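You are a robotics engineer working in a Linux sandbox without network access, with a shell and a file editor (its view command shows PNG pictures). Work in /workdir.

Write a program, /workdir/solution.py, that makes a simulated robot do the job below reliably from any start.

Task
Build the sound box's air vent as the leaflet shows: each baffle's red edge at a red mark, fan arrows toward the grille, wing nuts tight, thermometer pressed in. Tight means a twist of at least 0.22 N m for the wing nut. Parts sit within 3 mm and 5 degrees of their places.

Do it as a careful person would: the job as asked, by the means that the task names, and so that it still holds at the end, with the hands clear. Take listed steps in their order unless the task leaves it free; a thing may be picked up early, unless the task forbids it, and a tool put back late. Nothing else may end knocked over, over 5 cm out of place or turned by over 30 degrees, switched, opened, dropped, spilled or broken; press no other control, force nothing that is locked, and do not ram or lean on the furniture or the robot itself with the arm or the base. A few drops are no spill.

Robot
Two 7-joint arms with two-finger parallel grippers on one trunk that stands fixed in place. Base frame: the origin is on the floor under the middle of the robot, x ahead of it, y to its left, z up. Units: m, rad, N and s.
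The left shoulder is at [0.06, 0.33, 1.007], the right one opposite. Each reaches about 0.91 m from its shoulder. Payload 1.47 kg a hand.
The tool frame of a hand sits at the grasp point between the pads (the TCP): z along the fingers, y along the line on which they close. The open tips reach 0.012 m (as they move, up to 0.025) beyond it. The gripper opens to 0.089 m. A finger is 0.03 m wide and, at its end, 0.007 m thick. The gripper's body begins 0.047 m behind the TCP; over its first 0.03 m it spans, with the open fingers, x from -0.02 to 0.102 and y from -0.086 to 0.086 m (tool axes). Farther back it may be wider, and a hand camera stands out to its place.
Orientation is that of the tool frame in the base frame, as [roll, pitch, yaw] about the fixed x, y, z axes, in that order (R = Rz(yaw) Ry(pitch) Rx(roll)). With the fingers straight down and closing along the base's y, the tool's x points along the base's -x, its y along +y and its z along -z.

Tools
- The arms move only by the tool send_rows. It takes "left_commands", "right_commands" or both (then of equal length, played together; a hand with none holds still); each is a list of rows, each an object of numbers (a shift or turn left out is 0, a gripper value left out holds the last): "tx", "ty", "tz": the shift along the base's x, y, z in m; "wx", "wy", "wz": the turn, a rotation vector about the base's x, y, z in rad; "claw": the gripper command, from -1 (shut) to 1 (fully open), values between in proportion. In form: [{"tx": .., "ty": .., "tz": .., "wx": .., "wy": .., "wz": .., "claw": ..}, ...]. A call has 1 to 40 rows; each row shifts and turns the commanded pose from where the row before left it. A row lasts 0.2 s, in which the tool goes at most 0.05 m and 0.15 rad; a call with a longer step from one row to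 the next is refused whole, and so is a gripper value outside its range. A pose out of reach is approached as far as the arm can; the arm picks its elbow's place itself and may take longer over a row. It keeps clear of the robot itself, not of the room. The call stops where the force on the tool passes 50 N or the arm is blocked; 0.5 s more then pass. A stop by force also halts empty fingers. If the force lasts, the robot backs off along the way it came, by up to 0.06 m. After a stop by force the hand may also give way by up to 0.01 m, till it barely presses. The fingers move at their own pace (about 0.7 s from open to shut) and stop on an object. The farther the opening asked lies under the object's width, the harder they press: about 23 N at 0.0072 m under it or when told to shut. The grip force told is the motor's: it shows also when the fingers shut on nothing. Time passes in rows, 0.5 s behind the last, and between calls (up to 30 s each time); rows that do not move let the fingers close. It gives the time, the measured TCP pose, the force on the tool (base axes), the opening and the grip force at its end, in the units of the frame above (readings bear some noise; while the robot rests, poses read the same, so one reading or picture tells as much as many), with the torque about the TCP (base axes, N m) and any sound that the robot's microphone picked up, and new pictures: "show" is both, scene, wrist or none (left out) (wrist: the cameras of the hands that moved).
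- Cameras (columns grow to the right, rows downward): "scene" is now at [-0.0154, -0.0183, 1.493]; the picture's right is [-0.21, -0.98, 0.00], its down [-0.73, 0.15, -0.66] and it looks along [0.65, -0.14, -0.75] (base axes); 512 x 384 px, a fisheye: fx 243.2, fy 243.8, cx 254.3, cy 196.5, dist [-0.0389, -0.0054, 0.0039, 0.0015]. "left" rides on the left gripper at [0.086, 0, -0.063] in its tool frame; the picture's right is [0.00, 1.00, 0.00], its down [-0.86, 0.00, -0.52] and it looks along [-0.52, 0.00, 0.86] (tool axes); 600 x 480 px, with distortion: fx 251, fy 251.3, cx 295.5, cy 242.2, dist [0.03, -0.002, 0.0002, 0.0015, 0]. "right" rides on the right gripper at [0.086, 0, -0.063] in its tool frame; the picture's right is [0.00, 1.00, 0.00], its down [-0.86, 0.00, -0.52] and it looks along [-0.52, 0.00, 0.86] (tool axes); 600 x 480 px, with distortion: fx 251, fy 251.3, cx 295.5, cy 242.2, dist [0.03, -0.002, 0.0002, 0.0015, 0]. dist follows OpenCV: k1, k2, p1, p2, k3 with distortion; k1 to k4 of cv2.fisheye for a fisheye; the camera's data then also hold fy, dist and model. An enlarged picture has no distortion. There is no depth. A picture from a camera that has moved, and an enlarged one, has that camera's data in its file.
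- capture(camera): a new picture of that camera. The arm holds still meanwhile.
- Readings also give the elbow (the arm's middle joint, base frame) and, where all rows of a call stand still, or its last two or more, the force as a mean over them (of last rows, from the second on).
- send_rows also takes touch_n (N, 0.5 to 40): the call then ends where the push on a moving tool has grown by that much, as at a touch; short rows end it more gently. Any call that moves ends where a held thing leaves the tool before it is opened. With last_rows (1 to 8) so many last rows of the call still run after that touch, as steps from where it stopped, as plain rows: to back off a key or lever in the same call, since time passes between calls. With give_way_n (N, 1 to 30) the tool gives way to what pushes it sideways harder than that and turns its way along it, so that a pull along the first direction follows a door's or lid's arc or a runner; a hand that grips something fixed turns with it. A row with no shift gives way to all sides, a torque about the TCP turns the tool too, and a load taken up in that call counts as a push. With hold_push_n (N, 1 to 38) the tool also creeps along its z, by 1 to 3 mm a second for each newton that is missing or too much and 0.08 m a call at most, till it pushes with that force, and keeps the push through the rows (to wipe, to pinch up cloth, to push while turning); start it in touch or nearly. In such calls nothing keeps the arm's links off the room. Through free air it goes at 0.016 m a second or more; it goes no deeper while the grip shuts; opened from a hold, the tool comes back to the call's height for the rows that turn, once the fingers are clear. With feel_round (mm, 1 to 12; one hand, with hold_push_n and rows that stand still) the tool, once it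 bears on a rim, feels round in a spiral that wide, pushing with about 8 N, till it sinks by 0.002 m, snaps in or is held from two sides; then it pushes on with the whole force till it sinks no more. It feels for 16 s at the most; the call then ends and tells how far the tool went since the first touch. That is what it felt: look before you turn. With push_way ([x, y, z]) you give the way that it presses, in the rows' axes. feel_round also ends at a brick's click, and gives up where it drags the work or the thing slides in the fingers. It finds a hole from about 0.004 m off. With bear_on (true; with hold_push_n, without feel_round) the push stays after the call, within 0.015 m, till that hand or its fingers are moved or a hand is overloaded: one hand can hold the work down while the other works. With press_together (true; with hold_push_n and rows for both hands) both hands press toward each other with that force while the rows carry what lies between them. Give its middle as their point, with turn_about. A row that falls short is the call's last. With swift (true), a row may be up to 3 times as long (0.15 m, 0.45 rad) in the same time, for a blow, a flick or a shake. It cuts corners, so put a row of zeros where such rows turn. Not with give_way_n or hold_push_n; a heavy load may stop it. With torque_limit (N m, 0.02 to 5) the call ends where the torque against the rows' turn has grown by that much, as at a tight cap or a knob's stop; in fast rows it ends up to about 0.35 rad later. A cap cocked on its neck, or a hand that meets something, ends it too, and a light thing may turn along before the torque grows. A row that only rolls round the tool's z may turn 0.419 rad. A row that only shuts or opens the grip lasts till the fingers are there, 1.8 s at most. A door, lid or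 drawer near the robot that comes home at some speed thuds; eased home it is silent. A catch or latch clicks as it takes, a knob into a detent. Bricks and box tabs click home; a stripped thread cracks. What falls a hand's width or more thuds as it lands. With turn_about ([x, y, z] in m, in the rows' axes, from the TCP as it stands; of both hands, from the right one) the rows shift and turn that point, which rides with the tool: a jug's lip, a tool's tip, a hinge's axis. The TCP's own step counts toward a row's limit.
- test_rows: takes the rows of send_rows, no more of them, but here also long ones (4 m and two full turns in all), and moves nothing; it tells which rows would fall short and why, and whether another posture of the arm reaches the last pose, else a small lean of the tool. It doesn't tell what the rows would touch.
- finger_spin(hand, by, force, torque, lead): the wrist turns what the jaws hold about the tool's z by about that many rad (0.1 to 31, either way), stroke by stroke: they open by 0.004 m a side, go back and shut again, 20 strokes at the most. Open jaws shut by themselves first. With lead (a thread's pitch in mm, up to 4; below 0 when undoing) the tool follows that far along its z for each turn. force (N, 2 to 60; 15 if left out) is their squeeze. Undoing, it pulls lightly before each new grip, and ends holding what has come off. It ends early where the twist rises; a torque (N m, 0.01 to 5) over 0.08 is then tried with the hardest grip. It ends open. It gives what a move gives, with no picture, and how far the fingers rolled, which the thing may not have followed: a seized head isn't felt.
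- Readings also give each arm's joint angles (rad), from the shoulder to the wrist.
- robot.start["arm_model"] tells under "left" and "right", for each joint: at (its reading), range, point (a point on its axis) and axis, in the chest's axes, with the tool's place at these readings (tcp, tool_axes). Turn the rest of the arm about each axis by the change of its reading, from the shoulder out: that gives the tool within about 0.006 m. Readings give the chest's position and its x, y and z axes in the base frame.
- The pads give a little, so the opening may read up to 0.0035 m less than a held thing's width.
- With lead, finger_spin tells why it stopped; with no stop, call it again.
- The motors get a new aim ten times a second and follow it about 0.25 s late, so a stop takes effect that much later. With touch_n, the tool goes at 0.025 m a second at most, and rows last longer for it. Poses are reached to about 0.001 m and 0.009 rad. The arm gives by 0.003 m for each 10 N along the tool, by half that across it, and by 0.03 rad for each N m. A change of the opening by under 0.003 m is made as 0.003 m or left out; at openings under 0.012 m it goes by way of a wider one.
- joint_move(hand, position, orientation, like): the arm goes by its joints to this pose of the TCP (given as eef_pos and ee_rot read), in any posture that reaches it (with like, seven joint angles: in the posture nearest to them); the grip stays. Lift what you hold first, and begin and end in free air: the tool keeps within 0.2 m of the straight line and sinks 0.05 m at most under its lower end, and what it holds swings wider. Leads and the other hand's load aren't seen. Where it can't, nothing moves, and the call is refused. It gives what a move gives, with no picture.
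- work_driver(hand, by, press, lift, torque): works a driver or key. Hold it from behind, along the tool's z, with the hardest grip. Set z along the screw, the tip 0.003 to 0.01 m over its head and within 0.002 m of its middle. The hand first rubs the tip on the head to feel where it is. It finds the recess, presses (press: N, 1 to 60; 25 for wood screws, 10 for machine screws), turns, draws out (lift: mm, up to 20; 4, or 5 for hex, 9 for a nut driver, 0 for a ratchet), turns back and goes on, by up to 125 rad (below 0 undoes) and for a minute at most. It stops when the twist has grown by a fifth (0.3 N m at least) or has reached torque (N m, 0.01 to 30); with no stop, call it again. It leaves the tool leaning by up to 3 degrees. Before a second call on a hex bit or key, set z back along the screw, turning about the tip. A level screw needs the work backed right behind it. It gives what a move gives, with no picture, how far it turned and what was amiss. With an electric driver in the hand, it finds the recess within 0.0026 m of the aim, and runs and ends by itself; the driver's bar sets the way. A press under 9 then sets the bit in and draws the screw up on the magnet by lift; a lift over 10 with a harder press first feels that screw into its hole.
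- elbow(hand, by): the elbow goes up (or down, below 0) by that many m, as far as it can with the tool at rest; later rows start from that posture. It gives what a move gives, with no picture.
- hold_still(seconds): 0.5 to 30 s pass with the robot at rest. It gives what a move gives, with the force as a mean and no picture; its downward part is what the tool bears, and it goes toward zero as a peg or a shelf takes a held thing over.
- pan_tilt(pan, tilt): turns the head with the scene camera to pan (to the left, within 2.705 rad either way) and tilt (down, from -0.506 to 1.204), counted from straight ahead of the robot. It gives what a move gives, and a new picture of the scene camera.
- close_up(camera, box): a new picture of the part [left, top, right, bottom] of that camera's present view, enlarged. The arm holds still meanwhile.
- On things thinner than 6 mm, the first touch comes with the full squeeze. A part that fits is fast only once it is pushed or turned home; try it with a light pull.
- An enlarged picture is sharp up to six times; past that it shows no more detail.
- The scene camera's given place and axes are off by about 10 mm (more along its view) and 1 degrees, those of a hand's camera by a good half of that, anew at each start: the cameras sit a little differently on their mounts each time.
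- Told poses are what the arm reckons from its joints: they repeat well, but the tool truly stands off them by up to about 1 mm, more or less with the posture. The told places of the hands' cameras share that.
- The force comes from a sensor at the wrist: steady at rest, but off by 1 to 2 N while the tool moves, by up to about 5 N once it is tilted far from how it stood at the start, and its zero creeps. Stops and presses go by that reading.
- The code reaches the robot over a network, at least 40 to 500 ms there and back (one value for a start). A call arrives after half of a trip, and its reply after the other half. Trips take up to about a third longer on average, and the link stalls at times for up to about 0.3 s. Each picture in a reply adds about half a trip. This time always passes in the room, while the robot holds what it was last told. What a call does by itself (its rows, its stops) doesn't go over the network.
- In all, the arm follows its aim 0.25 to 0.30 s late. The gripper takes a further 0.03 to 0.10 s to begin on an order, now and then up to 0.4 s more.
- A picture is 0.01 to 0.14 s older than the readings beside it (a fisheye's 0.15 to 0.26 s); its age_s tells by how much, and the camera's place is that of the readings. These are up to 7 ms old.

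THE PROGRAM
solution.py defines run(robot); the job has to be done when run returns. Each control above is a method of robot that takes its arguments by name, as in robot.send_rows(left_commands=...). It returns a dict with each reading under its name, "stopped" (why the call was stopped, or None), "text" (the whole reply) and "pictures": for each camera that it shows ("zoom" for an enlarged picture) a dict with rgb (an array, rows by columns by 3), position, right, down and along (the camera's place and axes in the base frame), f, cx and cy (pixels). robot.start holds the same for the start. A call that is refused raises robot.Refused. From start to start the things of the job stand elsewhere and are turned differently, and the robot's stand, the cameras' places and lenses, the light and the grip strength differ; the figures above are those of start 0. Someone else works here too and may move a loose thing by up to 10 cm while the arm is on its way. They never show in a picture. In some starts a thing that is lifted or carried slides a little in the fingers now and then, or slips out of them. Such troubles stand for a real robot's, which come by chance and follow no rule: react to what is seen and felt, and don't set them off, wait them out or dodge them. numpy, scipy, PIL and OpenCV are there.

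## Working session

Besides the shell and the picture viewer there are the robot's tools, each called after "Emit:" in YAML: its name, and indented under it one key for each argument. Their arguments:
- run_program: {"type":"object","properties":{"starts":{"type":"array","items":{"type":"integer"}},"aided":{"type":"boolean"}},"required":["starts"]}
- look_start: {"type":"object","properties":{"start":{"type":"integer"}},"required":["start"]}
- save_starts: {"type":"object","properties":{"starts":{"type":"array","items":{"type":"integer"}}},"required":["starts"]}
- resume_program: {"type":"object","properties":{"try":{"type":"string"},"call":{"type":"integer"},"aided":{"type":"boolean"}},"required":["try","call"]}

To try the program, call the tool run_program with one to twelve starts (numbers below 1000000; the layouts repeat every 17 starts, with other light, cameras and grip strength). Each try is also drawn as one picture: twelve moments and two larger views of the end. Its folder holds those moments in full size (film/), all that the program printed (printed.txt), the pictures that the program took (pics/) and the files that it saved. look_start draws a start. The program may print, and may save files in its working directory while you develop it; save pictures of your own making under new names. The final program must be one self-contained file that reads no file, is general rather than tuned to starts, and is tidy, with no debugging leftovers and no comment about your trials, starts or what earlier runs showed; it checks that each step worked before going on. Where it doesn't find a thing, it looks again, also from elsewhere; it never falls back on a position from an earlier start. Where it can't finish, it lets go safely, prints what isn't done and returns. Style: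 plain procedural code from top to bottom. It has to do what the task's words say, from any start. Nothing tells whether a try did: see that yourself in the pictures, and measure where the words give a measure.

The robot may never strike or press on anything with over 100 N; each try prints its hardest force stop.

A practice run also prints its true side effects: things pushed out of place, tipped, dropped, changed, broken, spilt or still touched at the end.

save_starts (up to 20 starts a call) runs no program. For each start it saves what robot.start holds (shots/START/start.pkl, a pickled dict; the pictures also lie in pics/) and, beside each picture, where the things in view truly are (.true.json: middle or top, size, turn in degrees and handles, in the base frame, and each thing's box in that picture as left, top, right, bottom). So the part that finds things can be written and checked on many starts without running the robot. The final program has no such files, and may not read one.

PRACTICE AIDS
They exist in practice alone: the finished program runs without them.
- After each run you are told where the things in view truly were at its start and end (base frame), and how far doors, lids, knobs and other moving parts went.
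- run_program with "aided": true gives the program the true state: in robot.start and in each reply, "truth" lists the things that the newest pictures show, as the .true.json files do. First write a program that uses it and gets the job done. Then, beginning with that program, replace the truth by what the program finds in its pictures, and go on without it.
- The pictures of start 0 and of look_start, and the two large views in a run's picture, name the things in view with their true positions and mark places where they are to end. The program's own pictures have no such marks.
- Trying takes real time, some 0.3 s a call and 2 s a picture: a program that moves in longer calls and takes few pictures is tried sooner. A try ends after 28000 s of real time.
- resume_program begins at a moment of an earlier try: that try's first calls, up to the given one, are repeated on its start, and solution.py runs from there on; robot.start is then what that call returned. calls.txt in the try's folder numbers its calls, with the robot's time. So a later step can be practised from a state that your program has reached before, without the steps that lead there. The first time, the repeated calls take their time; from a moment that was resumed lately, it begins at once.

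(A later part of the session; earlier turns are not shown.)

View /workdir/runs/002_start1/pics/000_scene.png

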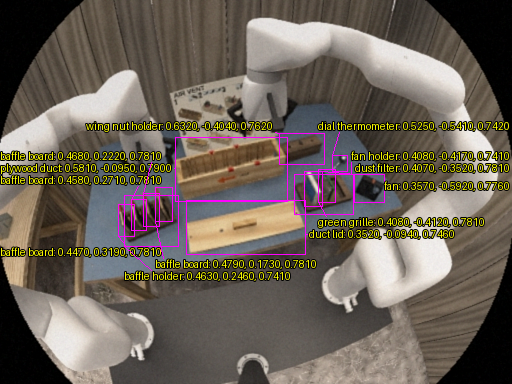

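```bash
cd /workdir; mkdir -p tools; cat > tools/survey.py <<'E'
import json,pickle,numpy as np,cv2
ims=[]
for s in range(17):
    d=pickle.load(open(f'shots/{s}/start.pkl','rb'))
    T={}
    for c in ['scene','right','left']:
        for t in json.load(open(f'shots/{s}/pics/000_{c}.true.json'))['things']:
            T[(t['name'],tuple(t['centre']))]=t
    print('---',s,d['left_eef_pos'],d['right_eef_pos'],d['head pan, tilt'], d['chest position'])
    for k,t in sorted(T.items()):
        print('  ',t['name'],t['centre'],t['size'],t['yaw'],t['tilt'],t['foot_top_z'],{a:b for a,b in t.items() if a not in('name','centre','size','yaw','tilt','foot_top_z','box')})
    im=d['pictures']['scene']['rgb'][:,:,::-1].copy()
    cv2.putText(im,str(s),(5,25),0,1,(0,255,255),2)
    ims.append(im)
ims.append(ims[0]*0)
for k in range(3):
    cv2.imwrite(f'pics/survey{k}.png',np.vstack([np.hstack(ims[k*6+i*3:k*6+i*3+3]) for i in range(2)]))
E
python3 tools/survey.py
```

```text
--- 0 [0.4215, 0.1911, 1.0447] [0.3516, -0.1725, 1.0955] [-0.208, 0.845] [-0.0, -0.0001, 1.007]
   baffle board [0.535, 0.151, 0.781] [0.018, 0.094, 0.094] -119.0 0 [0.734, 0.828] {}
   baffle board [0.559, 0.194, 0.781] [0.018, 0.094, 0.094] -119.0 0 [0.734, 0.828] {}
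   baffle board [0.583, 0.238, 0.781] [0.018, 0.094, 0.094] -119.0 0 [0.734, 0.828] {}
   baffle board [0.607, 0.282, 0.781] [0.018, 0.094, 0.094] -119.0 0 [0.734, 0.828] {}
   baffle holder [0.571, 0.216, 0.741] [0.2, 0.12, 0.022] -119.0 0 [0.73, 0.752] {}
   dial thermometer [0.673, -0.64, 0.742] [0.042, 0.042, 0.078] 171.0 73 [0.709, 0.775] {}
   duct lid [0.536, -0.137, 0.746] [0.394, 0.114, 0.033] -94.0 0 [0.73, 0.763] {}
   dust filter [0.573, -0.409, 0.781] [0.014, 0.094, 0.094] -91.0 0 [0.734, 0.828] {}
   fan [0.553, -0.639, 0.776] [0.025, 0.092, 0.092] 155.0 0 [0.73, 0.822] {}
   green grille [0.572, -0.469, 0.781] [0.006, 0.094, 0.094] -91.0 0 [0.734, 0.828] {}
   plywood duct [0.694, -0.141, 0.79] [0.394, 0.114, 0.12] -92.0 0 [0.73, 0.85] {}
   wing nut [0.794, -0.401, 0.799] [0.038, 0.014, 0.019] -11.0 0 [0.79, 0.809] {}
--- 1 [0.4432, 0.1332, 1.0075] [0.4317, -0.1667, 1.0752] [-0.26, 0.979] [-0.0001, -0.0002, 1.007]
   baffle board [0.447, 0.319, 0.781] [0.018, 0.094, 0.094] -78.0 0 [0.734, 0.828] {}
   baffle board [0.458, 0.271, 0.781] [0.018, 0.094, 0.094] -78.0 0 [0.734, 0.828] {}
   baffle board [0.468, 0.222, 0.781] [0.018, 0.094, 0.094] -78.0 0 [0.734, 0.828] {}
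   baffle board [0.479, 0.173, 0.781] [0.018, 0.094, 0.094] -78.0 0 [0.734, 0.828] {}
   baffle holder [0.463, 0.246, 0.741] [0.2, 0.12, 0.022] -78.0 0 [0.73, 0.752] {}
   dial thermometer [0.525, -0.541, 0.742] [0.042, 0.042, 0.078] 26.0 73 [0.709, 0.775] {}
   duct lid [0.352, -0.094, 0.746] [0.394, 0.114, 0.033] -91.0 0 [0.73, 0.763] {}
   dust filter [0.407, -0.352, 0.781] [0.014, 0.094, 0.094] -89.0 0 [0.734, 0.828] {}
   fan [0.357, -0.592, 0.776] [0.025, 0.092, 0.092] 136.0 0 [0.73, 0.822] {}
   fan holder [0.408, -0.417, 0.741] [0.2, 0.12, 0.022] -89.0 0 [0.73, 0.752] {}
   green grille [0.408, -0.412, 0.781] [0.006, 0.094, 0.094] -89.0 0 [0.734, 0.828] {}
   plywood duct [0.581, -0.095, 0.79] [0.394, 0.114, 0.12] -87.0 0 [0.73, 0.85] {}
   wing nut [0.624, -0.345, 0.799] [0.038, 0.014, 0.019] 8.0 0 [0.79, 0.809] {}
   wing nut [0.631, -0.399, 0.799] [0.038, 0.014, 0.019] 8.0 0 [0.79, 0.809] {}
   wing nut holder [0.632, -0.404, 0.762] [0.18, 0.06, 0.065] -82.0 0 [0.73, 0.795] {}
--- 2 [0.4298, 0.2478, 1.0143] [0.3804, -0.0923, 1.0688] [0.096, 0.92] [0.0002, 0.0001, 1.0071]
   baffle board [0.488, 0.253, 0.781] [0.018, 0.094, 0.094] -114.0 0 [0.734, 0.828] {}
   baffle board [0.508, 0.299, 0.781] [0.018, 0.094, 0.094] -114.0 0 [0.734, 0.828] {}
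   baffle board [0.528, 0.344, 0.781] [0.018, 0.094, 0.094] -114.0 0 [0.734, 0.828] {}
   baffle board [0.548, 0.39, 0.781] [0.018, 0.094, 0.094] -114.0 0 [0.734, 0.828] {}
   baffle holder [0.518, 0.321, 0.741] [0.2, 0.12, 0.022] -114.0 0 [0.73, 0.752] {}
   dial thermometer [0.8, -0.312, 0.742] [0.042, 0.042, 0.078] 174.0 73 [0.709, 0.775] {}
   duct lid [0.435, -0.01, 0.746] [0.394, 0.114, 0.033] -90.0 0 [0.73, 0.763] {}
   dust filter [0.528, -0.326, 0.781] [0.014, 0.094, 0.094] -95.0 0 [0.734, 0.828] {}
   fan [0.516, -0.45, 0.78] [0.025, 0.092, 0.092] 85.0 0 [0.734, 0.826] {}
   green grille [0.522, -0.385, 0.781] [0.006, 0.094, 0.094] -95.0 0 [0.734, 0.828] {}
   plywood duct [0.645, -0.036, 0.79] [0.394, 0.114, 0.12] -104.0 0 [0.73, 0.85] {}
   wing nut [0.65, -0.37, 0.799] [0.038, 0.014, 0.019] -6.0 0 [0.79, 0.809] {}
--- 3 [0.4364, 0.1535, 1.0519] [0.5567, -0.3102, 1.0262] [-0.276, 0.627] [0.0001, 0.0001, 1.0071]
   baffle board [0.522, 0.313, 0.781] [0.018, 0.094, 0.094] -79.0 0 [0.734, 0.828] {}
   baffle board [0.531, 0.264, 0.781] [0.018, 0.094, 0.094] -79.0 0 [0.734, 0.828] {}
   baffle board [0.54, 0.214, 0.781] [0.018, 0.094, 0.094] -79.0 0 [0.734, 0.828] {}
   baffle board [0.549, 0.165, 0.781] [0.018, 0.094, 0.094] -79.0 0 [0.734, 0.828] {}
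   baffle holder [0.535, 0.239, 0.741] [0.2, 0.12, 0.022] -79.0 0 [0.73, 0.752] {}
   dial thermometer [0.708, -0.435, 0.742] [0.042, 0.042, 0.078] 43.0 73 [0.71, 0.774] {}
   duct lid [0.396, -0.134, 0.746] [0.394, 0.114, 0.033] -93.0 0 [0.73, 0.763] {}
   dust filter [0.412, -0.421, 0.781] [0.014, 0.094, 0.094] -77.0 0 [0.734, 0.828] {}
   fan [0.58, -0.654, 0.776] [0.025, 0.092, 0.092] 86.0 0 [0.73, 0.822] {}
   fan holder [0.427, -0.484, 0.741] [0.2, 0.12, 0.022] -77.0 0 [0.73, 0.752] {}
   green grille [0.426, -0.479, 0.781] [0.006, 0.094, 0.094] -77.0 0 [0.734, 0.828] {}
   plywood duct [0.6, -0.144, 0.79] [0.394, 0.114, 0.12] -72.0 0 [0.73, 0.85] {}
   wing nut [0.591, -0.414, 0.799] [0.038, 0.014, 0.019] 6.0 0 [0.79, 0.809] {}
   wing nut [0.596, -0.469, 0.799] [0.038, 0.014, 0.019] 6.0 0 [0.79, 0.809] {}
   wing nut holder [0.597, -0.474, 0.762] [0.18, 0.06, 0.065] -84.0 0 [0.73, 0.795] {}
--- 4 [0.4364, 0.282, 1.0063] [0.3763, -0.1091, 1.0839] [-0.281, 0.552] [0.0, -0.0, 1.0071]
   baffle board [0.579, 0.445, 0.781] [0.018, 0.094, 0.094] -61.0 0 [0.734, 0.828] {}
   baffle board [0.603, 0.401, 0.781] [0.018, 0.094, 0.094] -61.0 0 [0.734, 0.828] {}
   baffle board [0.628, 0.357, 0.781] [0.018, 0.094, 0.094] -61.0 0 [0.734, 0.828] {}
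   baffle board [0.652, 0.313, 0.781] [0.018, 0.094, 0.094] -61.0 0 [0.734, 0.828] {}
   baffle holder [0.616, 0.379, 0.741] [0.2, 0.12, 0.022] -61.0 0 [0.73, 0.752] {}
   dial thermometer [0.784, -0.374, 0.742] [0.042, 0.042, 0.078] 119.0 73 [0.709, 0.776] {}
   duct lid [0.452, 0.003, 0.746] [0.394, 0.114, 0.033] -91.0 0 [0.73, 0.763] {}
   dust filter [0.53, -0.27, 0.781] [0.014, 0.094, 0.094] -90.0 0 [0.734, 0.828] {}
   fan [0.506, -0.53, 0.776] [0.025, 0.092, 0.092] -11.0 0 [0.73, 0.822] {}
   fan holder [0.53, -0.335, 0.741] [0.2, 0.12, 0.022] -90.0 0 [0.73, 0.752] {}
   green grille [0.53, -0.33, 0.781] [0.006, 0.094, 0.094] -90.0 0 [0.734, 0.828] {}
   plywood duct [0.599, 0.008, 0.79] [0.394, 0.114, 0.12] -93.0 0 [0.73, 0.85] {}
   wing nut [0.641, -0.321, 0.799] [0.038, 0.014, 0.019] 1.0 0 [0.79, 0.809] {}
   wing nut [0.641, -0.266, 0.799] [0.038, 0.014, 0.019] 1.0 0 [0.79, 0.809] {}
--- 5 [0.309, 0.6437, 1.0693] [0.4511, -0.1028, 1.0325] [0.033, 0.841] [0.0, -0.0001, 1.007]
   baffle board [0.624, 0.306, 0.781] [0.018, 0.094, 0.094] -105.0 0 [0.734, 0.828] {}
   baffle board [0.638, 0.354, 0.781] [0.018, 0.094, 0.094] -105.0 0 [0.734, 0.828] {}
   baffle board [0.651, 0.402, 0.781] [0.018, 0.094, 0.094] -105.0 0 [0.734, 0.828] {}
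   baffle board [0.664, 0.45, 0.781] [0.018, 0.094, 0.094] -105.0 0 [0.734, 0.828] {}
   dial thermometer [0.886, -0.356, 0.742] [0.042, 0.042, 0.078] -79.0 73 [0.709, 0.775] {}
   duct lid [0.493, -0.02, 0.746] [0.394, 0.114, 0.033] -88.0 0 [0.73, 0.763] {}
   dust filter [0.578, -0.273, 0.781] [0.014, 0.094, 0.094] -93.0 0 [0.734, 0.828] {}
   fan [0.641, -0.465, 0.776] [0.025, 0.092, 0.092] -102.0 0 [0.73, 0.822] {}
   fan holder [0.574, -0.338, 0.741] [0.2, 0.12, 0.022] -93.0 0 [0.73, 0.752] {}
   green grille [0.574, -0.333, 0.781] [0.006, 0.094, 0.094] -93.0 0 [0.734, 0.828] {}
   plywood duct [0.699, -0.002, 0.79] [0.394, 0.114, 0.12] -79.0 0 [0.73, 0.85] {}
   wing nut [0.716, -0.255, 0.799] [0.038, 0.014, 0.019] -3.0 0 [0.79, 0.809] {}
   wing nut holder [0.713, -0.315, 0.762] [0.18, 0.06, 0.065] -93.0 0 [0.73, 0.795] {}
--- 6 [0.391, 0.2468, 1.1125] [0.4433, -0.1329, 1.0071] [0.185, 1.038] [-0.0002, -0.0001, 1.0071]
   baffle board [0.507, 0.425, 0.781] [0.018, 0.094, 0.094] -84.0 0 [0.734, 0.828] {}
   baffle board [0.512, 0.375, 0.781] [0.018, 0.094, 0.094] -84.0 0 [0.734, 0.828] {}
   baffle board [0.518, 0.326, 0.781] [0.018, 0.094, 0.094] -84.0 0 [0.734, 0.828] {}
   baffle board [0.523, 0.276, 0.781] [0.018, 0.094, 0.094] -84.0 0 [0.734, 0.828] {}
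   baffle holder [0.515, 0.351, 0.741] [0.2, 0.12, 0.022] -84.0 0 [0.73, 0.752] {}
   dial thermometer [0.835, -0.387, 0.742] [0.042, 0.042, 0.078] -33.0 73 [0.71, 0.775] {}
   duct lid [0.496, -0.011, 0.746] [0.394, 0.114, 0.033] -93.0 0 [0.73, 0.763] {}
   dust filter [0.545, -0.312, 0.781] [0.014, 0.094, 0.094] -91.0 0 [0.734, 0.828] {}
   fan [0.666, -0.495, 0.776] [0.025, 0.092, 0.092] -45.0 0 [0.73, 0.822] {}
   fan holder [0.544, -0.377, 0.741] [0.2, 0.12, 0.022] -91.0 0 [0.73, 0.752] {}
   green grille [0.544, -0.372, 0.781] [0.006, 0.094, 0.094] -91.0 0 [0.734, 0.828] {}
   plywood duct [0.706, -0.009, 0.79] [0.394, 0.114, 0.12] -74.0 0 [0.73, 0.85] {}
   wing nut [0.703, -0.317, 0.799] [0.038, 0.014, 0.019] -5.0 0 [0.79, 0.809] {}
   wing nut [0.707, -0.262, 0.799] [0.038, 0.014, 0.019] -5.0 0 [0.79, 0.809] {}
   wing nut holder [0.702, -0.322, 0.762] [0.18, 0.06, 0.065] -95.0 0 [0.73, 0.795] {}
--- 7 [0.366, 0.1393, 1.104] [0.3541, -0.1678, 1.0951] [-0.255, 0.836] [-0.0, -0.0001, 1.0069]
   baffle board [0.484, 0.281, 0.781] [0.018, 0.094, 0.094] -59.0 0 [0.734, 0.828] {}
   baffle board [0.51, 0.238, 0.781] [0.018, 0.094, 0.094] -59.0 0 [0.734, 0.828] {}
   baffle board [0.535, 0.195, 0.781] [0.018, 0.094, 0.094] -59.0 0 [0.734, 0.828] {}
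   baffle board [0.561, 0.152, 0.781] [0.018, 0.094, 0.094] -59.0 0 [0.734, 0.828] {}
   baffle holder [0.522, 0.217, 0.741] [0.2, 0.12, 0.022] -59.0 0 [0.73, 0.752] {}
   dial thermometer [0.6, -0.525, 0.773] [0.042, 0.042, 0.078] -84.0 1 [0.733, 0.812] {}
   duct lid [0.444, -0.117, 0.746] [0.394, 0.114, 0.033] -91.0 0 [0.73, 0.763] {}
   dust filter [0.45, -0.421, 0.781] [0.014, 0.094, 0.094] -82.0 0 [0.734, 0.828] {}
   fan [0.677, -0.651, 0.776] [0.025, 0.092, 0.092] 8.0 0 [0.73, 0.822] {}
   green grille [0.458, -0.48, 0.781] [0.006, 0.094, 0.094] -82.0 0 [0.734, 0.828] {}
   plywood duct [0.62, -0.136, 0.79] [0.394, 0.114, 0.12] -103.0 0 [0.73, 0.85] {}
   wing nut [0.588, -0.41, 0.799] [0.038, 0.014, 0.019] 6.0 0 [0.79, 0.809] {}
   wing nut [0.594, -0.465, 0.799] [0.038, 0.014, 0.019] 6.0 0 [0.79, 0.809] {}
--- 8 [0.3732, 0.1198, 1.1031] [0.3996, -0.2335, 1.0412] [-0.016, 0.895] [0.0003, 0.0001, 1.0071]
   baffle board [0.581, 0.305, 0.781] [0.018, 0.094, 0.094] -62.0 0 [0.734, 0.828] {}
   baffle board [0.605, 0.261, 0.781] [0.018, 0.094, 0.094] -62.0 0 [0.734, 0.828] {}
   baffle board [0.628, 0.217, 0.781] [0.018, 0.094, 0.094] -62.0 0 [0.734, 0.828] {}
   baffle board [0.652, 0.172, 0.781] [0.018, 0.094, 0.094] -62.0 0 [0.734, 0.828] {}
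   dial thermometer [0.817, -0.54, 0.742] [0.042, 0.042, 0.078] 134.0 73 [0.709, 0.775] {}
   duct lid [0.418, -0.07, 0.746] [0.394, 0.114, 0.033] -91.0 0 [0.73, 0.763] {}
   dust filter [0.435, -0.46, 0.781] [0.014, 0.094, 0.094] -87.0 0 [0.734, 0.828] {}
   fan [0.604, -0.66, 0.776] [0.025, 0.092, 0.092] -7.0 0 [0.73, 0.822] {}
   fan holder [0.439, -0.525, 0.741] [0.2, 0.12, 0.022] -87.0 0 [0.73, 0.752] {}
   green grille [0.438, -0.52, 0.781] [0.006, 0.094, 0.094] -87.0 0 [0.734, 0.828] {}
   plywood duct [0.589, -0.161, 0.79] [0.394, 0.114, 0.12] -94.0 0 [0.73, 0.85] {}
   wing nut [0.61, -0.41, 0.799] [0.038, 0.014, 0.019] 0.0 0 [0.79, 0.809] {}
   wing nut holder [0.61, -0.47, 0.762] [0.18, 0.06, 0.065] -90.0 0 [0.73, 0.795] {}
--- 9 [0.4004, 0.2315, 1.1042] [0.4473, -0.1184, 1.0275] [-0.297, 1.028] [0.0001, -0.0, 1.0069]
   baffle board [0.709, 0.274, 0.781] [0.018, 0.094, 0.094] -98.0 0 [0.734, 0.828] {}
   baffle board [0.716, 0.323, 0.781] [0.018, 0.094, 0.094] -98.0 0 [0.734, 0.828] {}
   baffle board [0.724, 0.372, 0.781] [0.018, 0.094, 0.094] -98.0 0 [0.734, 0.828] {}
   baffle board [0.731, 0.422, 0.781] [0.018, 0.094, 0.094] -98.0 0 [0.734, 0.828] {}
   dial thermometer [0.714, -0.499, 0.742] [0.042, 0.042, 0.078] 81.0 73 [0.706, 0.778] {}
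   duct lid [0.549, 0.011, 0.746] [0.394, 0.114, 0.033] -88.0 0 [0.73, 0.763] {}
   dust filter [0.631, -0.262, 0.781] [0.014, 0.094, 0.094] -89.0 0 [0.734, 0.828] {}
   fan [0.53, -0.383, 0.776] [0.025, 0.092, 0.092] 156.0 0 [0.73, 0.822] {}
   fan holder [0.631, -0.327, 0.741] [0.2, 0.12, 0.022] -89.0 0 [0.73, 0.752] {}
   green grille [0.631, -0.322, 0.781] [0.006, 0.094, 0.094] -89.0 0 [0.734, 0.828] {}
   plywood duct [0.717, 0.014, 0.79] [0.394, 0.114, 0.12] -87.0 0 [0.73, 0.85] {}
   wing nut [0.748, -0.303, 0.799] [0.038, 0.014, 0.019] -2.0 0 [0.79, 0.809] {}
   wing nut [0.751, -0.248, 0.799] [0.038, 0.014, 0.019] -2.0 0 [0.79, 0.809] {}
   wing nut holder [0.748, -0.308, 0.762] [0.18, 0.06, 0.065] -92.0 0 [0.73, 0.795] {}
--- 10 [0.3867, 0.2539, 1.0697] [0.3606, -0.1521, 1.0908] [0.005, 1.054] [-0.0001, 0.0001, 1.0071]
   baffle board [0.441, 0.402, 0.781] [0.018, 0.094, 0.094] -84.0 0 [0.734, 0.828] {}
   baffle board [0.447, 0.352, 0.781] [0.018, 0.094, 0.094] -84.0 0 [0.734, 0.828] {}
   baffle board [0.452, 0.302, 0.781] [0.018, 0.094, 0.094] -84.0 0 [0.734, 0.828] {}
   baffle board [0.458, 0.253, 0.781] [0.018, 0.094, 0.094] -84.0 0 [0.734, 0.828] {}
   baffle holder [0.45, 0.327, 0.741] [0.2, 0.12, 0.022] -84.0 0 [0.73, 0.752] {}
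   dial thermometer [0.696, -0.439, 0.742] [0.042, 0.042, 0.078] 155.0 73 [0.71, 0.775] {}
   duct lid [0.337, -0.01, 0.746] [0.394, 0.114, 0.033] -91.0 0 [0.73, 0.763] {}
   dust filter [0.43, -0.32, 0.781] [0.014, 0.094, 0.094] -90.0 0 [0.734, 0.828] {}
   fan [0.476, -0.555, 0.776] [0.025, 0.092, 0.092] 12.0 0 [0.73, 0.822] {}
   fan holder [0.43, -0.385, 0.741] [0.2, 0.12, 0.022] -90.0 0 [0.73, 0.752] {}
   green grille [0.43, -0.38, 0.781] [0.006, 0.094, 0.094] -90.0 0 [0.734, 0.828] {}
   plywood duct [0.557, -0.053, 0.79] [0.394, 0.114, 0.12] -74.0 0 [0.73, 0.85] {}
   wing nut [0.546, -0.391, 0.799] [0.038, 0.014, 0.019] 0.0 0 [0.79, 0.809] {}
   wing nut [0.546, -0.336, 0.799] [0.038, 0.014, 0.019] 0.0 0 [0.79, 0.809] {}
   wing nut holder [0.546, -0.396, 0.762] [0.18, 0.06, 0.065] -90.0 0 [0.73, 0.795] {}
--- 11 [0.4235, 0.1866, 1.0452] [0.4348, -0.1593, 1.0273] [-0.14, 0.885] [-0.0002, 0.0001, 1.0069]
   baffle board [0.462, 0.236, 0.781] [0.018, 0.094, 0.094] -98.0 0 [0.734, 0.828] {}
   baffle board [0.469, 0.285, 0.781] [0.018, 0.094, 0.094] -98.0 0 [0.734, 0.828] {}
   baffle board [0.476, 0.335, 0.781] [0.018, 0.094, 0.094] -98.0 0 [0.734, 0.828] {}
   baffle board [0.483, 0.384, 0.781] [0.018, 0.094, 0.094] -98.0 0 [0.734, 0.828] {}
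   baffle holder [0.472, 0.31, 0.741] [0.2, 0.12, 0.022] -98.0 0 [0.73, 0.752] {}
   dial thermometer [0.746, -0.401, 0.742] [0.042, 0.042, 0.078] 85.0 73 [0.702, 0.782] {}
   duct lid [0.454, -0.033, 0.746] [0.394, 0.114, 0.033] -87.0 0 [0.73, 0.763] {}
   dust filter [0.53, -0.32, 0.781] [0.014, 0.094, 0.094] -90.0 0 [0.734, 0.828] {}
   fan [0.528, -0.583, 0.776] [0.025, 0.092, 0.092] -157.0 0 [0.73, 0.822] {}
   fan holder [0.53, -0.385, 0.741] [0.2, 0.12, 0.022] -90.0 0 [0.73, 0.752] {}
   green grille [0.53, -0.38, 0.781] [0.006, 0.094, 0.094] -90.0 0 [0.734, 0.828] {}
   plywood duct [0.632, -0.06, 0.79] [0.394, 0.114, 0.12] -78.0 0 [0.73, 0.85] {}
   wing nut [0.643, -0.321, 0.799] [0.038, 0.014, 0.019] 0.0 0 [0.79, 0.809] {}
   wing nut holder [0.643, -0.381, 0.762] [0.18, 0.06, 0.065] -90.0 0 [0.73, 0.795] {}
--- 12 [0.4128, 0.2097, 1.0628] [0.448, -0.1145, 1.0117] [-0.171, 0.819] [-0.0001, 0.0001, 1.0069]
   baffle board [0.565, 0.219, 0.781] [0.018, 0.094, 0.094] -92.0 0 [0.734, 0.828] {}
   baffle board [0.567, 0.269, 0.781] [0.018, 0.094, 0.094] -92.0 0 [0.734, 0.828] {}
   baffle board [0.569, 0.319, 0.781] [0.018, 0.094, 0.094] -92.0 0 [0.734, 0.828] {}
   baffle board [0.571, 0.369, 0.781] [0.018, 0.094, 0.094] -92.0 0 [0.734, 0.828] {}
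   baffle holder [0.568, 0.294, 0.741] [0.2, 0.12, 0.022] -92.0 0 [0.73, 0.752] {}
   dial thermometer [0.73, -0.474, 0.742] [0.042, 0.042, 0.078] 108.0 73 [0.702, 0.782] {}
   duct lid [0.484, -0.027, 0.746] [0.394, 0.114, 0.033] -88.0 0 [0.73, 0.763] {}
   dust filter [0.544, -0.325, 0.781] [0.014, 0.094, 0.094] -88.0 0 [0.734, 0.828] {}
   fan [0.43, -0.358, 0.776] [0.025, 0.092, 0.092] -161.0 0 [0.73, 0.822] {}
   fan holder [0.546, -0.39, 0.741] [0.2, 0.12, 0.022] -88.0 0 [0.73, 0.752] {}
   green grille [0.546, -0.385, 0.781] [0.006, 0.094, 0.094] -88.0 0 [0.734, 0.828] {}
   plywood duct [0.63, -0.056, 0.79] [0.394, 0.114, 0.12] -92.0 0 [0.73, 0.85] {}
   wing nut [0.667, -0.312, 0.799] [0.038, 0.014, 0.019] 21.0 0 [0.79, 0.809] {}
   wing nut [0.687, -0.363, 0.799] [0.038, 0.014, 0.019] 21.0 0 [0.79, 0.809] {}
   wing nut holder [0.688, -0.367, 0.762] [0.18, 0.06, 0.065] -69.0 0 [0.73, 0.795] {}
--- 13 [0.4711, 0.6425, 1.0054] [0.4186, -0.1968, 1.0468] [-0.087, 0.92] [-0.0, -0.0, 1.0071]
   baffle board [0.589, 0.283, 0.781] [0.018, 0.094, 0.094] -70.0 0 [0.734, 0.828] {}
   baffle board [0.607, 0.236, 0.781] [0.018, 0.094, 0.094] -70.0 0 [0.734, 0.828] {}
   baffle board [0.624, 0.189, 0.781] [0.018, 0.094, 0.094] -70.0 0 [0.734, 0.828] {}
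   baffle board [0.641, 0.142, 0.781] [0.018, 0.094, 0.094] -70.0 0 [0.734, 0.828] {}
   dial thermometer [0.648, -0.586, 0.742] [0.042, 0.042, 0.078] 117.0 73 [0.707, 0.777] {}
   duct lid [0.459, -0.149, 0.746] [0.394, 0.114, 0.033] -87.0 0 [0.73, 0.763] {}
   dust filter [0.462, -0.431, 0.781] [0.014, 0.094, 0.094] -85.0 0 [0.734, 0.828] {}
   fan [0.431, -0.614, 0.776] [0.025, 0.092, 0.092] -94.0 0 [0.73, 0.822] {}
   fan holder [0.468, -0.496, 0.741] [0.2, 0.12, 0.022] -85.0 0 [0.73, 0.752] {}
   green grille [0.467, -0.491, 0.781] [0.006, 0.094, 0.094] -85.0 0 [0.734, 0.828] {}
   plywood duct [0.634, -0.161, 0.79] [0.394, 0.114, 0.12] -94.0 0 [0.73, 0.85] {}
   wing nut [0.652, -0.466, 0.799] [0.038, 0.014, 0.019] -1.0 0 [0.79, 0.809] {}
--- 14 [0.4155, 0.2045, 1.0828] [0.4213, -0.1918, 1.0667] [-0.038, 0.824] [0.0001, 0.0001, 1.007]
   baffle board [0.601, 0.217, 0.781] [0.018, 0.094, 0.094] -91.0 0 [0.734, 0.828] {}
   baffle board [0.601, 0.267, 0.781] [0.018, 0.094, 0.094] -91.0 0 [0.734, 0.828] {}
   baffle board [0.602, 0.317, 0.781] [0.018, 0.094, 0.094] -91.0 0 [0.734, 0.828] {}
   baffle board [0.603, 0.367, 0.781] [0.018, 0.094, 0.094] -91.0 0 [0.734, 0.828] {}
   baffle holder [0.602, 0.292, 0.741] [0.2, 0.12, 0.022] -91.0 0 [0.73, 0.752] {}
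   dial thermometer [0.787, -0.519, 0.769] [0.042, 0.042, 0.078] 32.0 180 [0.73, 0.808] {}
   duct lid [0.451, -0.03, 0.746] [0.394, 0.114, 0.033] 97.0 0 [0.73, 0.763] {}
   dust filter [0.553, -0.317, 0.781] [0.014, 0.094, 0.094] -88.0 0 [0.734, 0.828] {}
   fan [0.457, -0.508, 0.776] [0.025, 0.092, 0.092] 70.0 0 [0.73, 0.822] {}
   fan holder [0.555, -0.382, 0.741] [0.2, 0.12, 0.022] -88.0 0 [0.73, 0.752] {}
   green grille [0.555, -0.377, 0.781] [0.006, 0.094, 0.094] -88.0 0 [0.734, 0.828] {}
   plywood duct [0.642, -0.043, 0.79] [0.394, 0.114, 0.12] 79.0 0 [0.73, 0.85] {}
   wing nut [0.692, -0.35, 0.799] [0.038, 0.014, 0.019] -6.0 0 [0.79, 0.809] {}
--- 15 [0.4459, 0.2179, 1.0577] [0.4226, -0.1873, 1.0537] [-0.192, 1.127] [-0.0001, -0.0, 1.0069]
   baffle board [0.511, 0.324, 0.781] [0.018, 0.094, 0.094] -87.0 0 [0.734, 0.828] {}
   baffle board [0.514, 0.274, 0.781] [0.018, 0.094, 0.094] -87.0 0 [0.734, 0.828] {}
   baffle board [0.516, 0.224, 0.781] [0.018, 0.094, 0.094] -87.0 0 [0.734, 0.828] {}
   baffle board [0.519, 0.174, 0.781] [0.018, 0.094, 0.094] -87.0 0 [0.734, 0.828] {}
   baffle holder [0.515, 0.249, 0.741] [0.2, 0.12, 0.022] -87.0 0 [0.73, 0.752] {}
   dial thermometer [0.829, -0.493, 0.742] [0.042, 0.042, 0.078] -149.0 73 [0.711, 0.773] {}
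   duct lid [0.393, -0.124, 0.746] [0.394, 0.114, 0.033] -92.0 0 [0.73, 0.763] {}
   dust filter [0.435, -0.392, 0.781] [0.014, 0.094, 0.094] -76.0 0 [0.734, 0.828] {}
   fan [0.466, -0.514, 0.78] [0.025, 0.092, 0.092] 104.0 0 [0.734, 0.826] {}
   fan holder [0.451, -0.455, 0.741] [0.2, 0.12, 0.022] -76.0 0 [0.73, 0.752] {}
   green grille [0.45, -0.451, 0.781] [0.006, 0.094, 0.094] -76.0 0 [0.734, 0.828] {}
   plywood duct [0.601, -0.109, 0.79] [0.394, 0.114, 0.12] -79.0 0 [0.73, 0.85] {}
   wing nut [0.59, -0.367, 0.799] [0.038, 0.014, 0.019] 5.0 0 [0.79, 0.809] {}
   wing nut [0.594, -0.422, 0.799] [0.038, 0.014, 0.019] 5.0 0 [0.79, 0.809] {}
   wing nut holder [0.595, -0.427, 0.762] [0.18, 0.06, 0.065] -85.0 0 [0.73, 0.795] {}
--- 16 [0.4312, 0.1685, 1.041] [0.4181, -0.1984, 1.0715] [-0.192, 0.93] [-0.0001, -0.0001, 1.0069]
   baffle board [0.479, 0.154, 0.781] [0.018, 0.094, 0.094] -127.0 0 [0.734, 0.828] {}
   baffle board [0.509, 0.194, 0.781] [0.018, 0.094, 0.094] -127.0 0 [0.734, 0.828] {}
   baffle board [0.54, 0.234, 0.781] [0.018, 0.094, 0.094] -127.0 0 [0.734, 0.828] {}
   baffle board [0.57, 0.274, 0.781] [0.018, 0.094, 0.094] -127.0 0 [0.734, 0.828] {}
   baffle holder [0.525, 0.214, 0.741] [0.2, 0.12, 0.022] -127.0 0 [0.73, 0.752] {}
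   dial thermometer [0.702, -0.59, 0.742] [0.042, 0.042, 0.078] -50.0 73 [0.706, 0.778] {}
   duct lid [0.389, -0.122, 0.746] [0.394, 0.114, 0.033] -95.0 0 [0.73, 0.763] {}
   dust filter [0.353, -0.419, 0.781] [0.014, 0.094, 0.094] -90.0 0 [0.734, 0.828] {}
   fan [0.353, -0.544, 0.78] [0.025, 0.092, 0.092] 90.0 0 [0.734, 0.826] {}
   fan holder [0.353, -0.484, 0.741] [0.2, 0.12, 0.022] -90.0 0 [0.73, 0.752] {}
   green grille [0.353, -0.479, 0.781] [0.006, 0.094, 0.094] -90.0 0 [0.734, 0.828] {}
   plywood duct [0.586, -0.137, 0.79] [0.394, 0.114, 0.12] -87.0 0 [0.73, 0.85] {}
   wing nut [0.587, -0.468, 0.799] [0.038, 0.014, 0.019] -2.0 0 [0.79, 0.809] {}
   wing nut [0.589, -0.413, 0.799] [0.038, 0.014, 0.019] -2.0 0 [0.79, 0.809] {}
   wing nut holder [0.587, -0.473, 0.762] [0.18, 0.06, 0.065] -92.0 0 [0.73, 0.795] {}
```

View /workdir/pics/survey0.png

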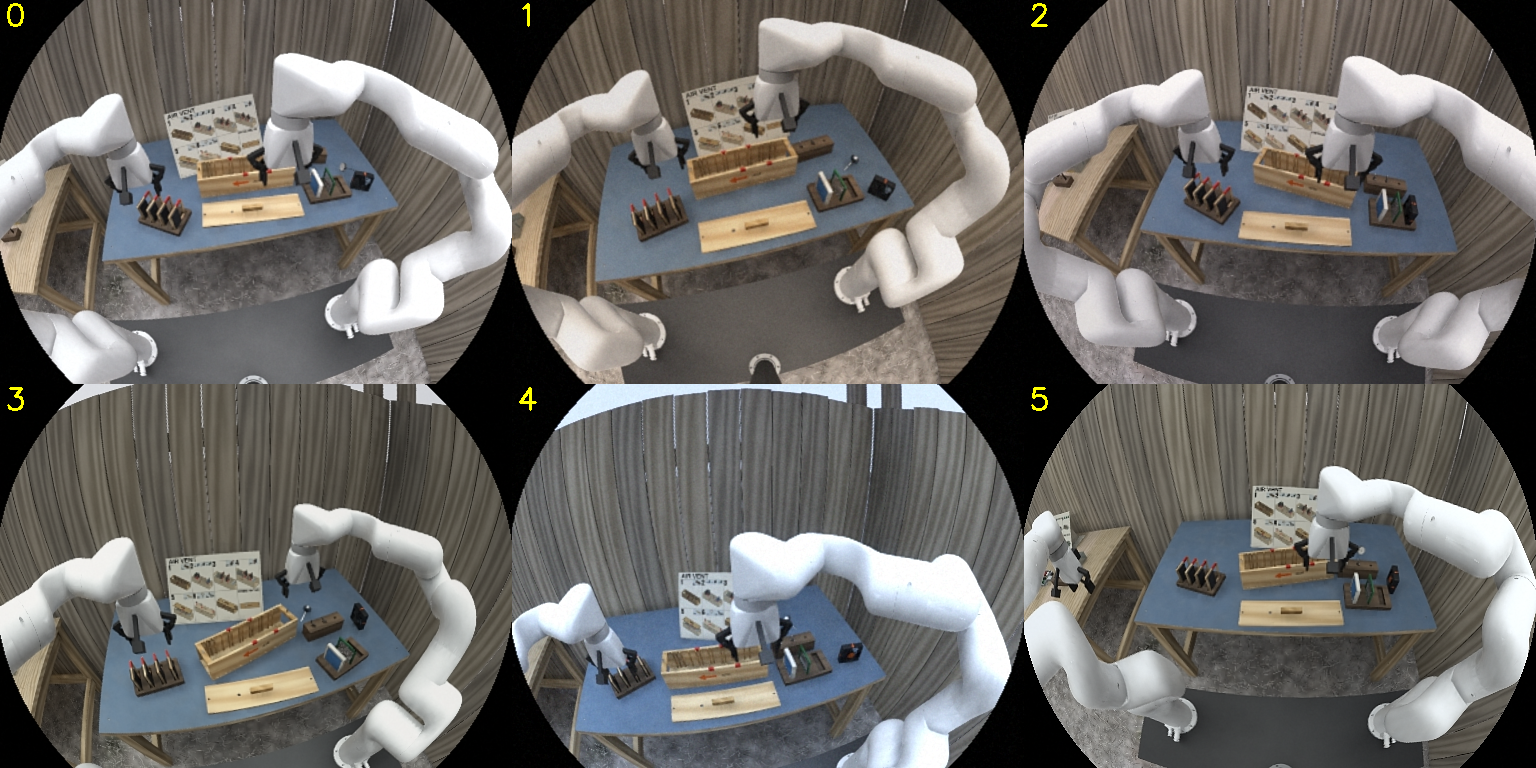

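View /workdir/pics/survey1.png

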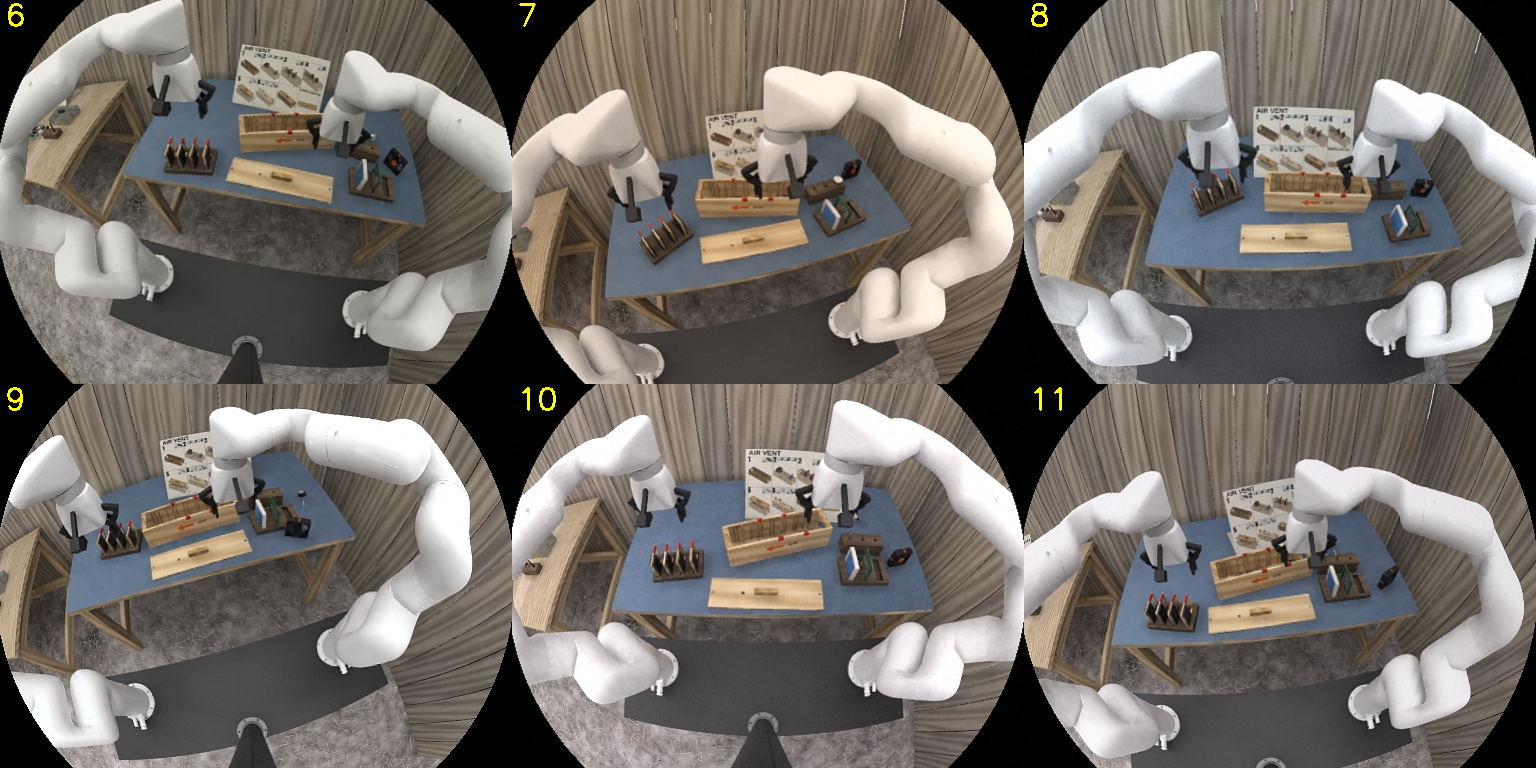

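View /workdir/pics/survey2.png

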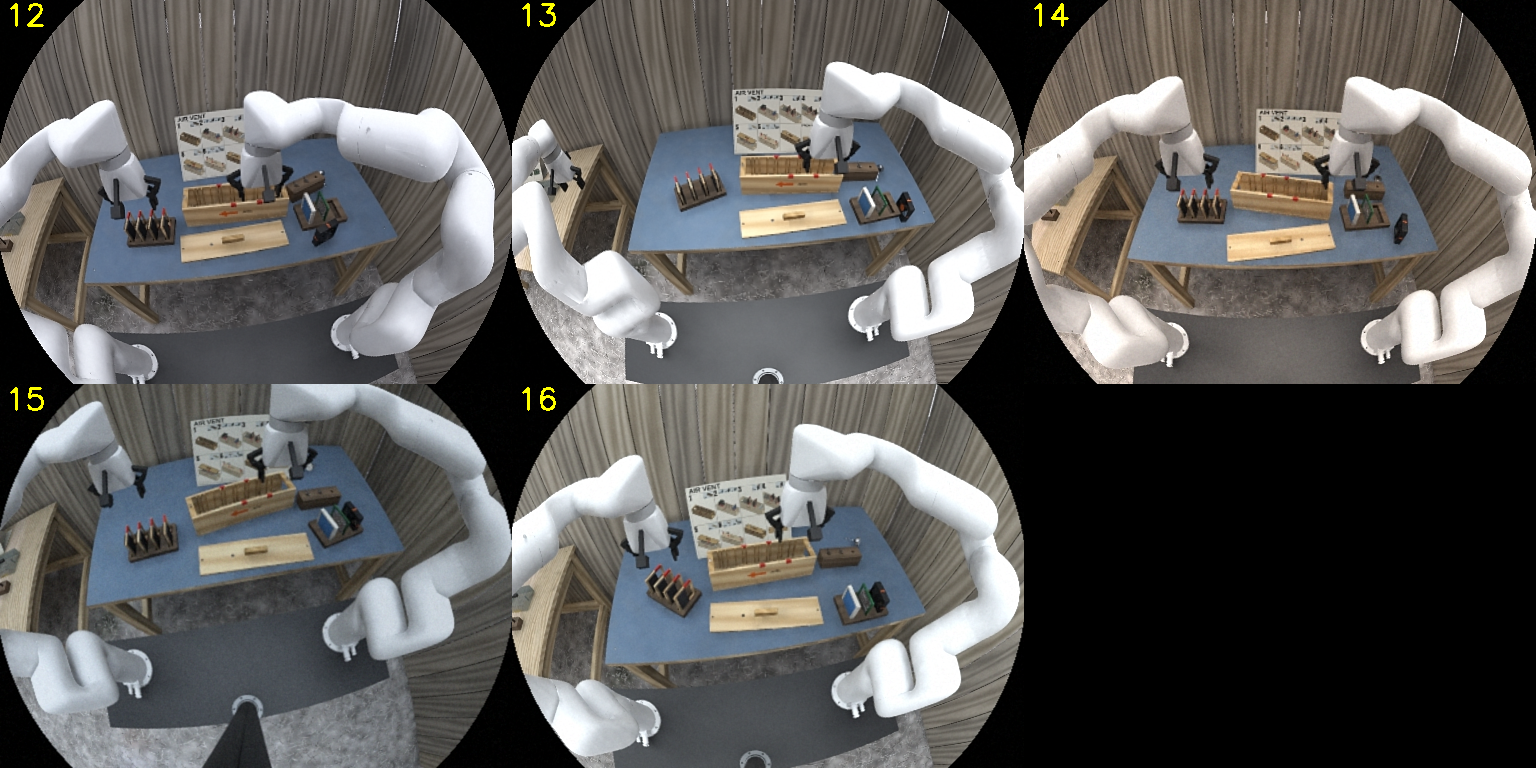

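```bash
cd /workdir; cat > solution.py <<'E'
import numpy as np, pickle
from scipy.spatial.transform import Rotation as Rot
def rows_to(r,hand,p,n):
    d=(np.array(p)-np.array(r[hand+'_eef_pos']))/n
    return [dict(tx=d[0],ty=d[1],tz=d[2]) for _ in range(n)]
def run(robot):
    r=robot.start
    r=robot.send_rows(left_commands=rows_to(r,'left',[0.35,0.6,1.1],14),right_commands=rows_to(r,'right',[0.25,-0.7,1.1],14))
    print(r['text'])
    r=robot.pan_tilt(pan=-0.1,tilt=0.75)
    print(r['text'])
    print(r.get('truth'))
    for box in [(190,110,330,215),(200,115,270,168),(255,115,325,168),(200,155,270,208),(255,155,325,208),(180,170,340,290),(300,160,440,265),(80,190,200,280)]:
        r=robot.close_up(camera='scene',box=list(box))
    print(r['text'])
    print({k:(v if k!='rgb' else v.shape) for k,v in r['pictures']['zoom'].items()})
E
```

```text
(no output)
```

Emit:
run_program:
  starts: [1]
  aided: true

```text
start 1: the program ran to its end; ended at 6 s after 10 calls; force stops 0; side effects: none; picture: runs/003_start1/film.png
truly, at the start (base frame, m): plywood duct middle [0.581, -0.095, 0.79], turned -87.0 degrees; green grille middle [0.408, -0.412, 0.781], turned -89.0 degrees; fan middle [0.357, -0.592, 0.776], turned 136.0 degrees; baffle board middle [0.447, 0.319, 0.781], turned -78.0 degrees; baffle board middle [0.458, 0.271, 0.781], turned -78.0 degrees; baffle board middle [0.468, 0.222, 0.781], turned -78.0 degrees; baffle board middle [0.479, 0.173, 0.781], turned -78.0 degrees; dust filter middle [0.407, -0.352, 0.781], turned -89.0 degrees; duct lid middle [0.352, -0.094, 0.746], turned -91.0 degrees; wing nut middle [0.624, -0.345, 0.799], turned 8.0 degrees; wing nut middle [0.631, -0.399, 0.799], turned 8.0 degrees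; dial thermometer middle [0.525, -0.541, 0.742], turned 26.0 degrees; baffle holder middle [0.463, 0.246, 0.741], turned -78.0 degrees; fan holder middle [0.408, -0.417, 0.741], turned -89.0 degrees; wing nut holder middle [0.632, -0.404, 0.762], turned -82.0 degrees
truly, at the end (base frame, m): plywood duct middle [0.581, -0.095, 0.79], turned -87.0 degrees; green grille middle [0.408, -0.412, 0.781], turned -89.0 degrees; fan middle [0.357, -0.592, 0.776], turned 136.0 degrees; baffle board middle [0.447, 0.319, 0.781], turned -78.0 degrees; baffle board middle [0.458, 0.271, 0.781], turned -78.0 degrees; baffle board middle [0.468, 0.222, 0.781], turned -78.0 degrees; baffle board middle [0.479, 0.173, 0.781], turned -78.0 degrees; dust filter middle [0.407, -0.352, 0.781], turned -89.0 degrees; duct lid middle [0.352, -0.094, 0.746], turned -91.0 degrees; wing nut middle [0.624, -0.345, 0.799], turned 8.0 degrees; dial thermometer middle [0.525, -0.541, 0.742], turned 26.0 degrees
0.0231, 0.569, 1.1629]
right_eef_pos: [0.2546, -0.6859, 1.0999]
right_ee_rot: [-3.14, 0.0, -3.14]
right_contact_force: [-0.1, -0.2, -0.4]
right_wrist_torque: [0.03, -0.02, 0.0]
right_grip_width: 0.0888
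right_grasp_force: 0.1
right_joint angles: [1.443, -1.658, -0.419, 1.737, -1.415, 2.719, -3.063]
right_elbow: [0.0432, -0.6261, 1.0289]
chest position: [-0.0001, -0.0002, 1.007]
chest axes: [[1.0, 0.0, 0.0], [0.0, 1.0, 0.0], [0.0, 0.0, 1.0]]
head pan, tilt: [-0.099, 0.752]
[{'name': 'plywood duct', 'centre': [0.581, -0.095, 0.79], 'size': [0.394, 0.114, 0.12], 'yaw': -87.0, 'tilt': 0, 'foot_top_z': [0.73, 0.85]}, {'name': 'green grille', 'centre': [0.408, -0.412, 0.781], 'size': [0.006, 0.094, 0.094], 'yaw': -89.0, 'tilt': 0, 'foot_top_z': [0.734, 0.828]}, {'name': 'fan', 'centre': [0.357, -0.592, 0.776], 'size': [0.025, 0.092, 0.092], 'yaw': 136.0, 'tilt': 0, 'foot_top_z': [0.73, 0.822]}, {'name': 'baffle board', 'centre': [0.447, 0.319, 0.781], 'size': [0.018, 0.094, 0.094], 'yaw': -78.0, 'tilt': 0, 'foot_top_z': [0.734, 0.828]}, {'name': 'baffle board', 'centre': [0.458, 0.271, 0.781], 'size': [0.018, 0.094, 0.094], 'yaw': -78.0, 'tilt': 0, 'foot_top_z': [0.734, 0.828]}, {'name': 'baffle board', 'centre': [0.468, 0.222, 0.781], 'size': [0.018, 0.094, 0.094], 'yaw': -78.0, 'tilt': 0, 'foot_top_z': [0.734, 0.828]}, {'name': 'baffle board', 'centre': [0.479, 0.173, 0.781], 'size': [0.018, 0.094, 0.094], 'yaw': -78.0, 'tilt': 0, 'foot_top_z': [0.734, 0.828]}, {'name': 'dust filter', 'centre': [0.407, -0.352, 0.781], 'size': [0.014, 0.094, 0.094], 'yaw': -89.0, 'tilt': 0, 'foot_top_z': [0.734, 0.828]}, {'name': 'duct lid', 'centre': [0.352, -0.094, 0.746], 'size': [0.394, 0.114, 0.033], 'yaw': -91.0, 'tilt': 0, 'foot_top_z': [0.73, 0.763]}, {'name': 'wing nut', 'centre': [0.624, -0.345, 0.799], 'size': [0.038, 0.014, 0.019], 'yaw': 8.0, 'tilt': 0, 'foot_top_z': [0.79, 0.809]}, {'name': 'wing nut', 'centre': [0.631, -0.399, 0.799], 'size': [0.038, 0.014, 0.019], 'yaw': 8.0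, 'tilt': 0, 'foot_top_z': [0.79, 0.809]}, {'name': 'dial thermometer', 'centre': [0.525, -0.541, 0.742], 'size': [0.042, 0.042, 0.078], 'yaw': 26.0, 'tilt': 73, 'foot_top_z': [0.709, 0.775]}]
2.88 times; it has an f, cx and cy of its own
{'position': array([-0.0086, -0.0093,  1.5016]), 'right': array([-0.0991, -0.9951,  0.    ]), 'down': array([-0.6792,  0.0677, -0.7308]), 'along': array([ 0.7272, -0.0724, -0.6826]), 'f': 699.3, 'cx': 671.2, 'cy': 107.2, 'age_s': 0.164, 'rgb': (512, 512, 3)}
```

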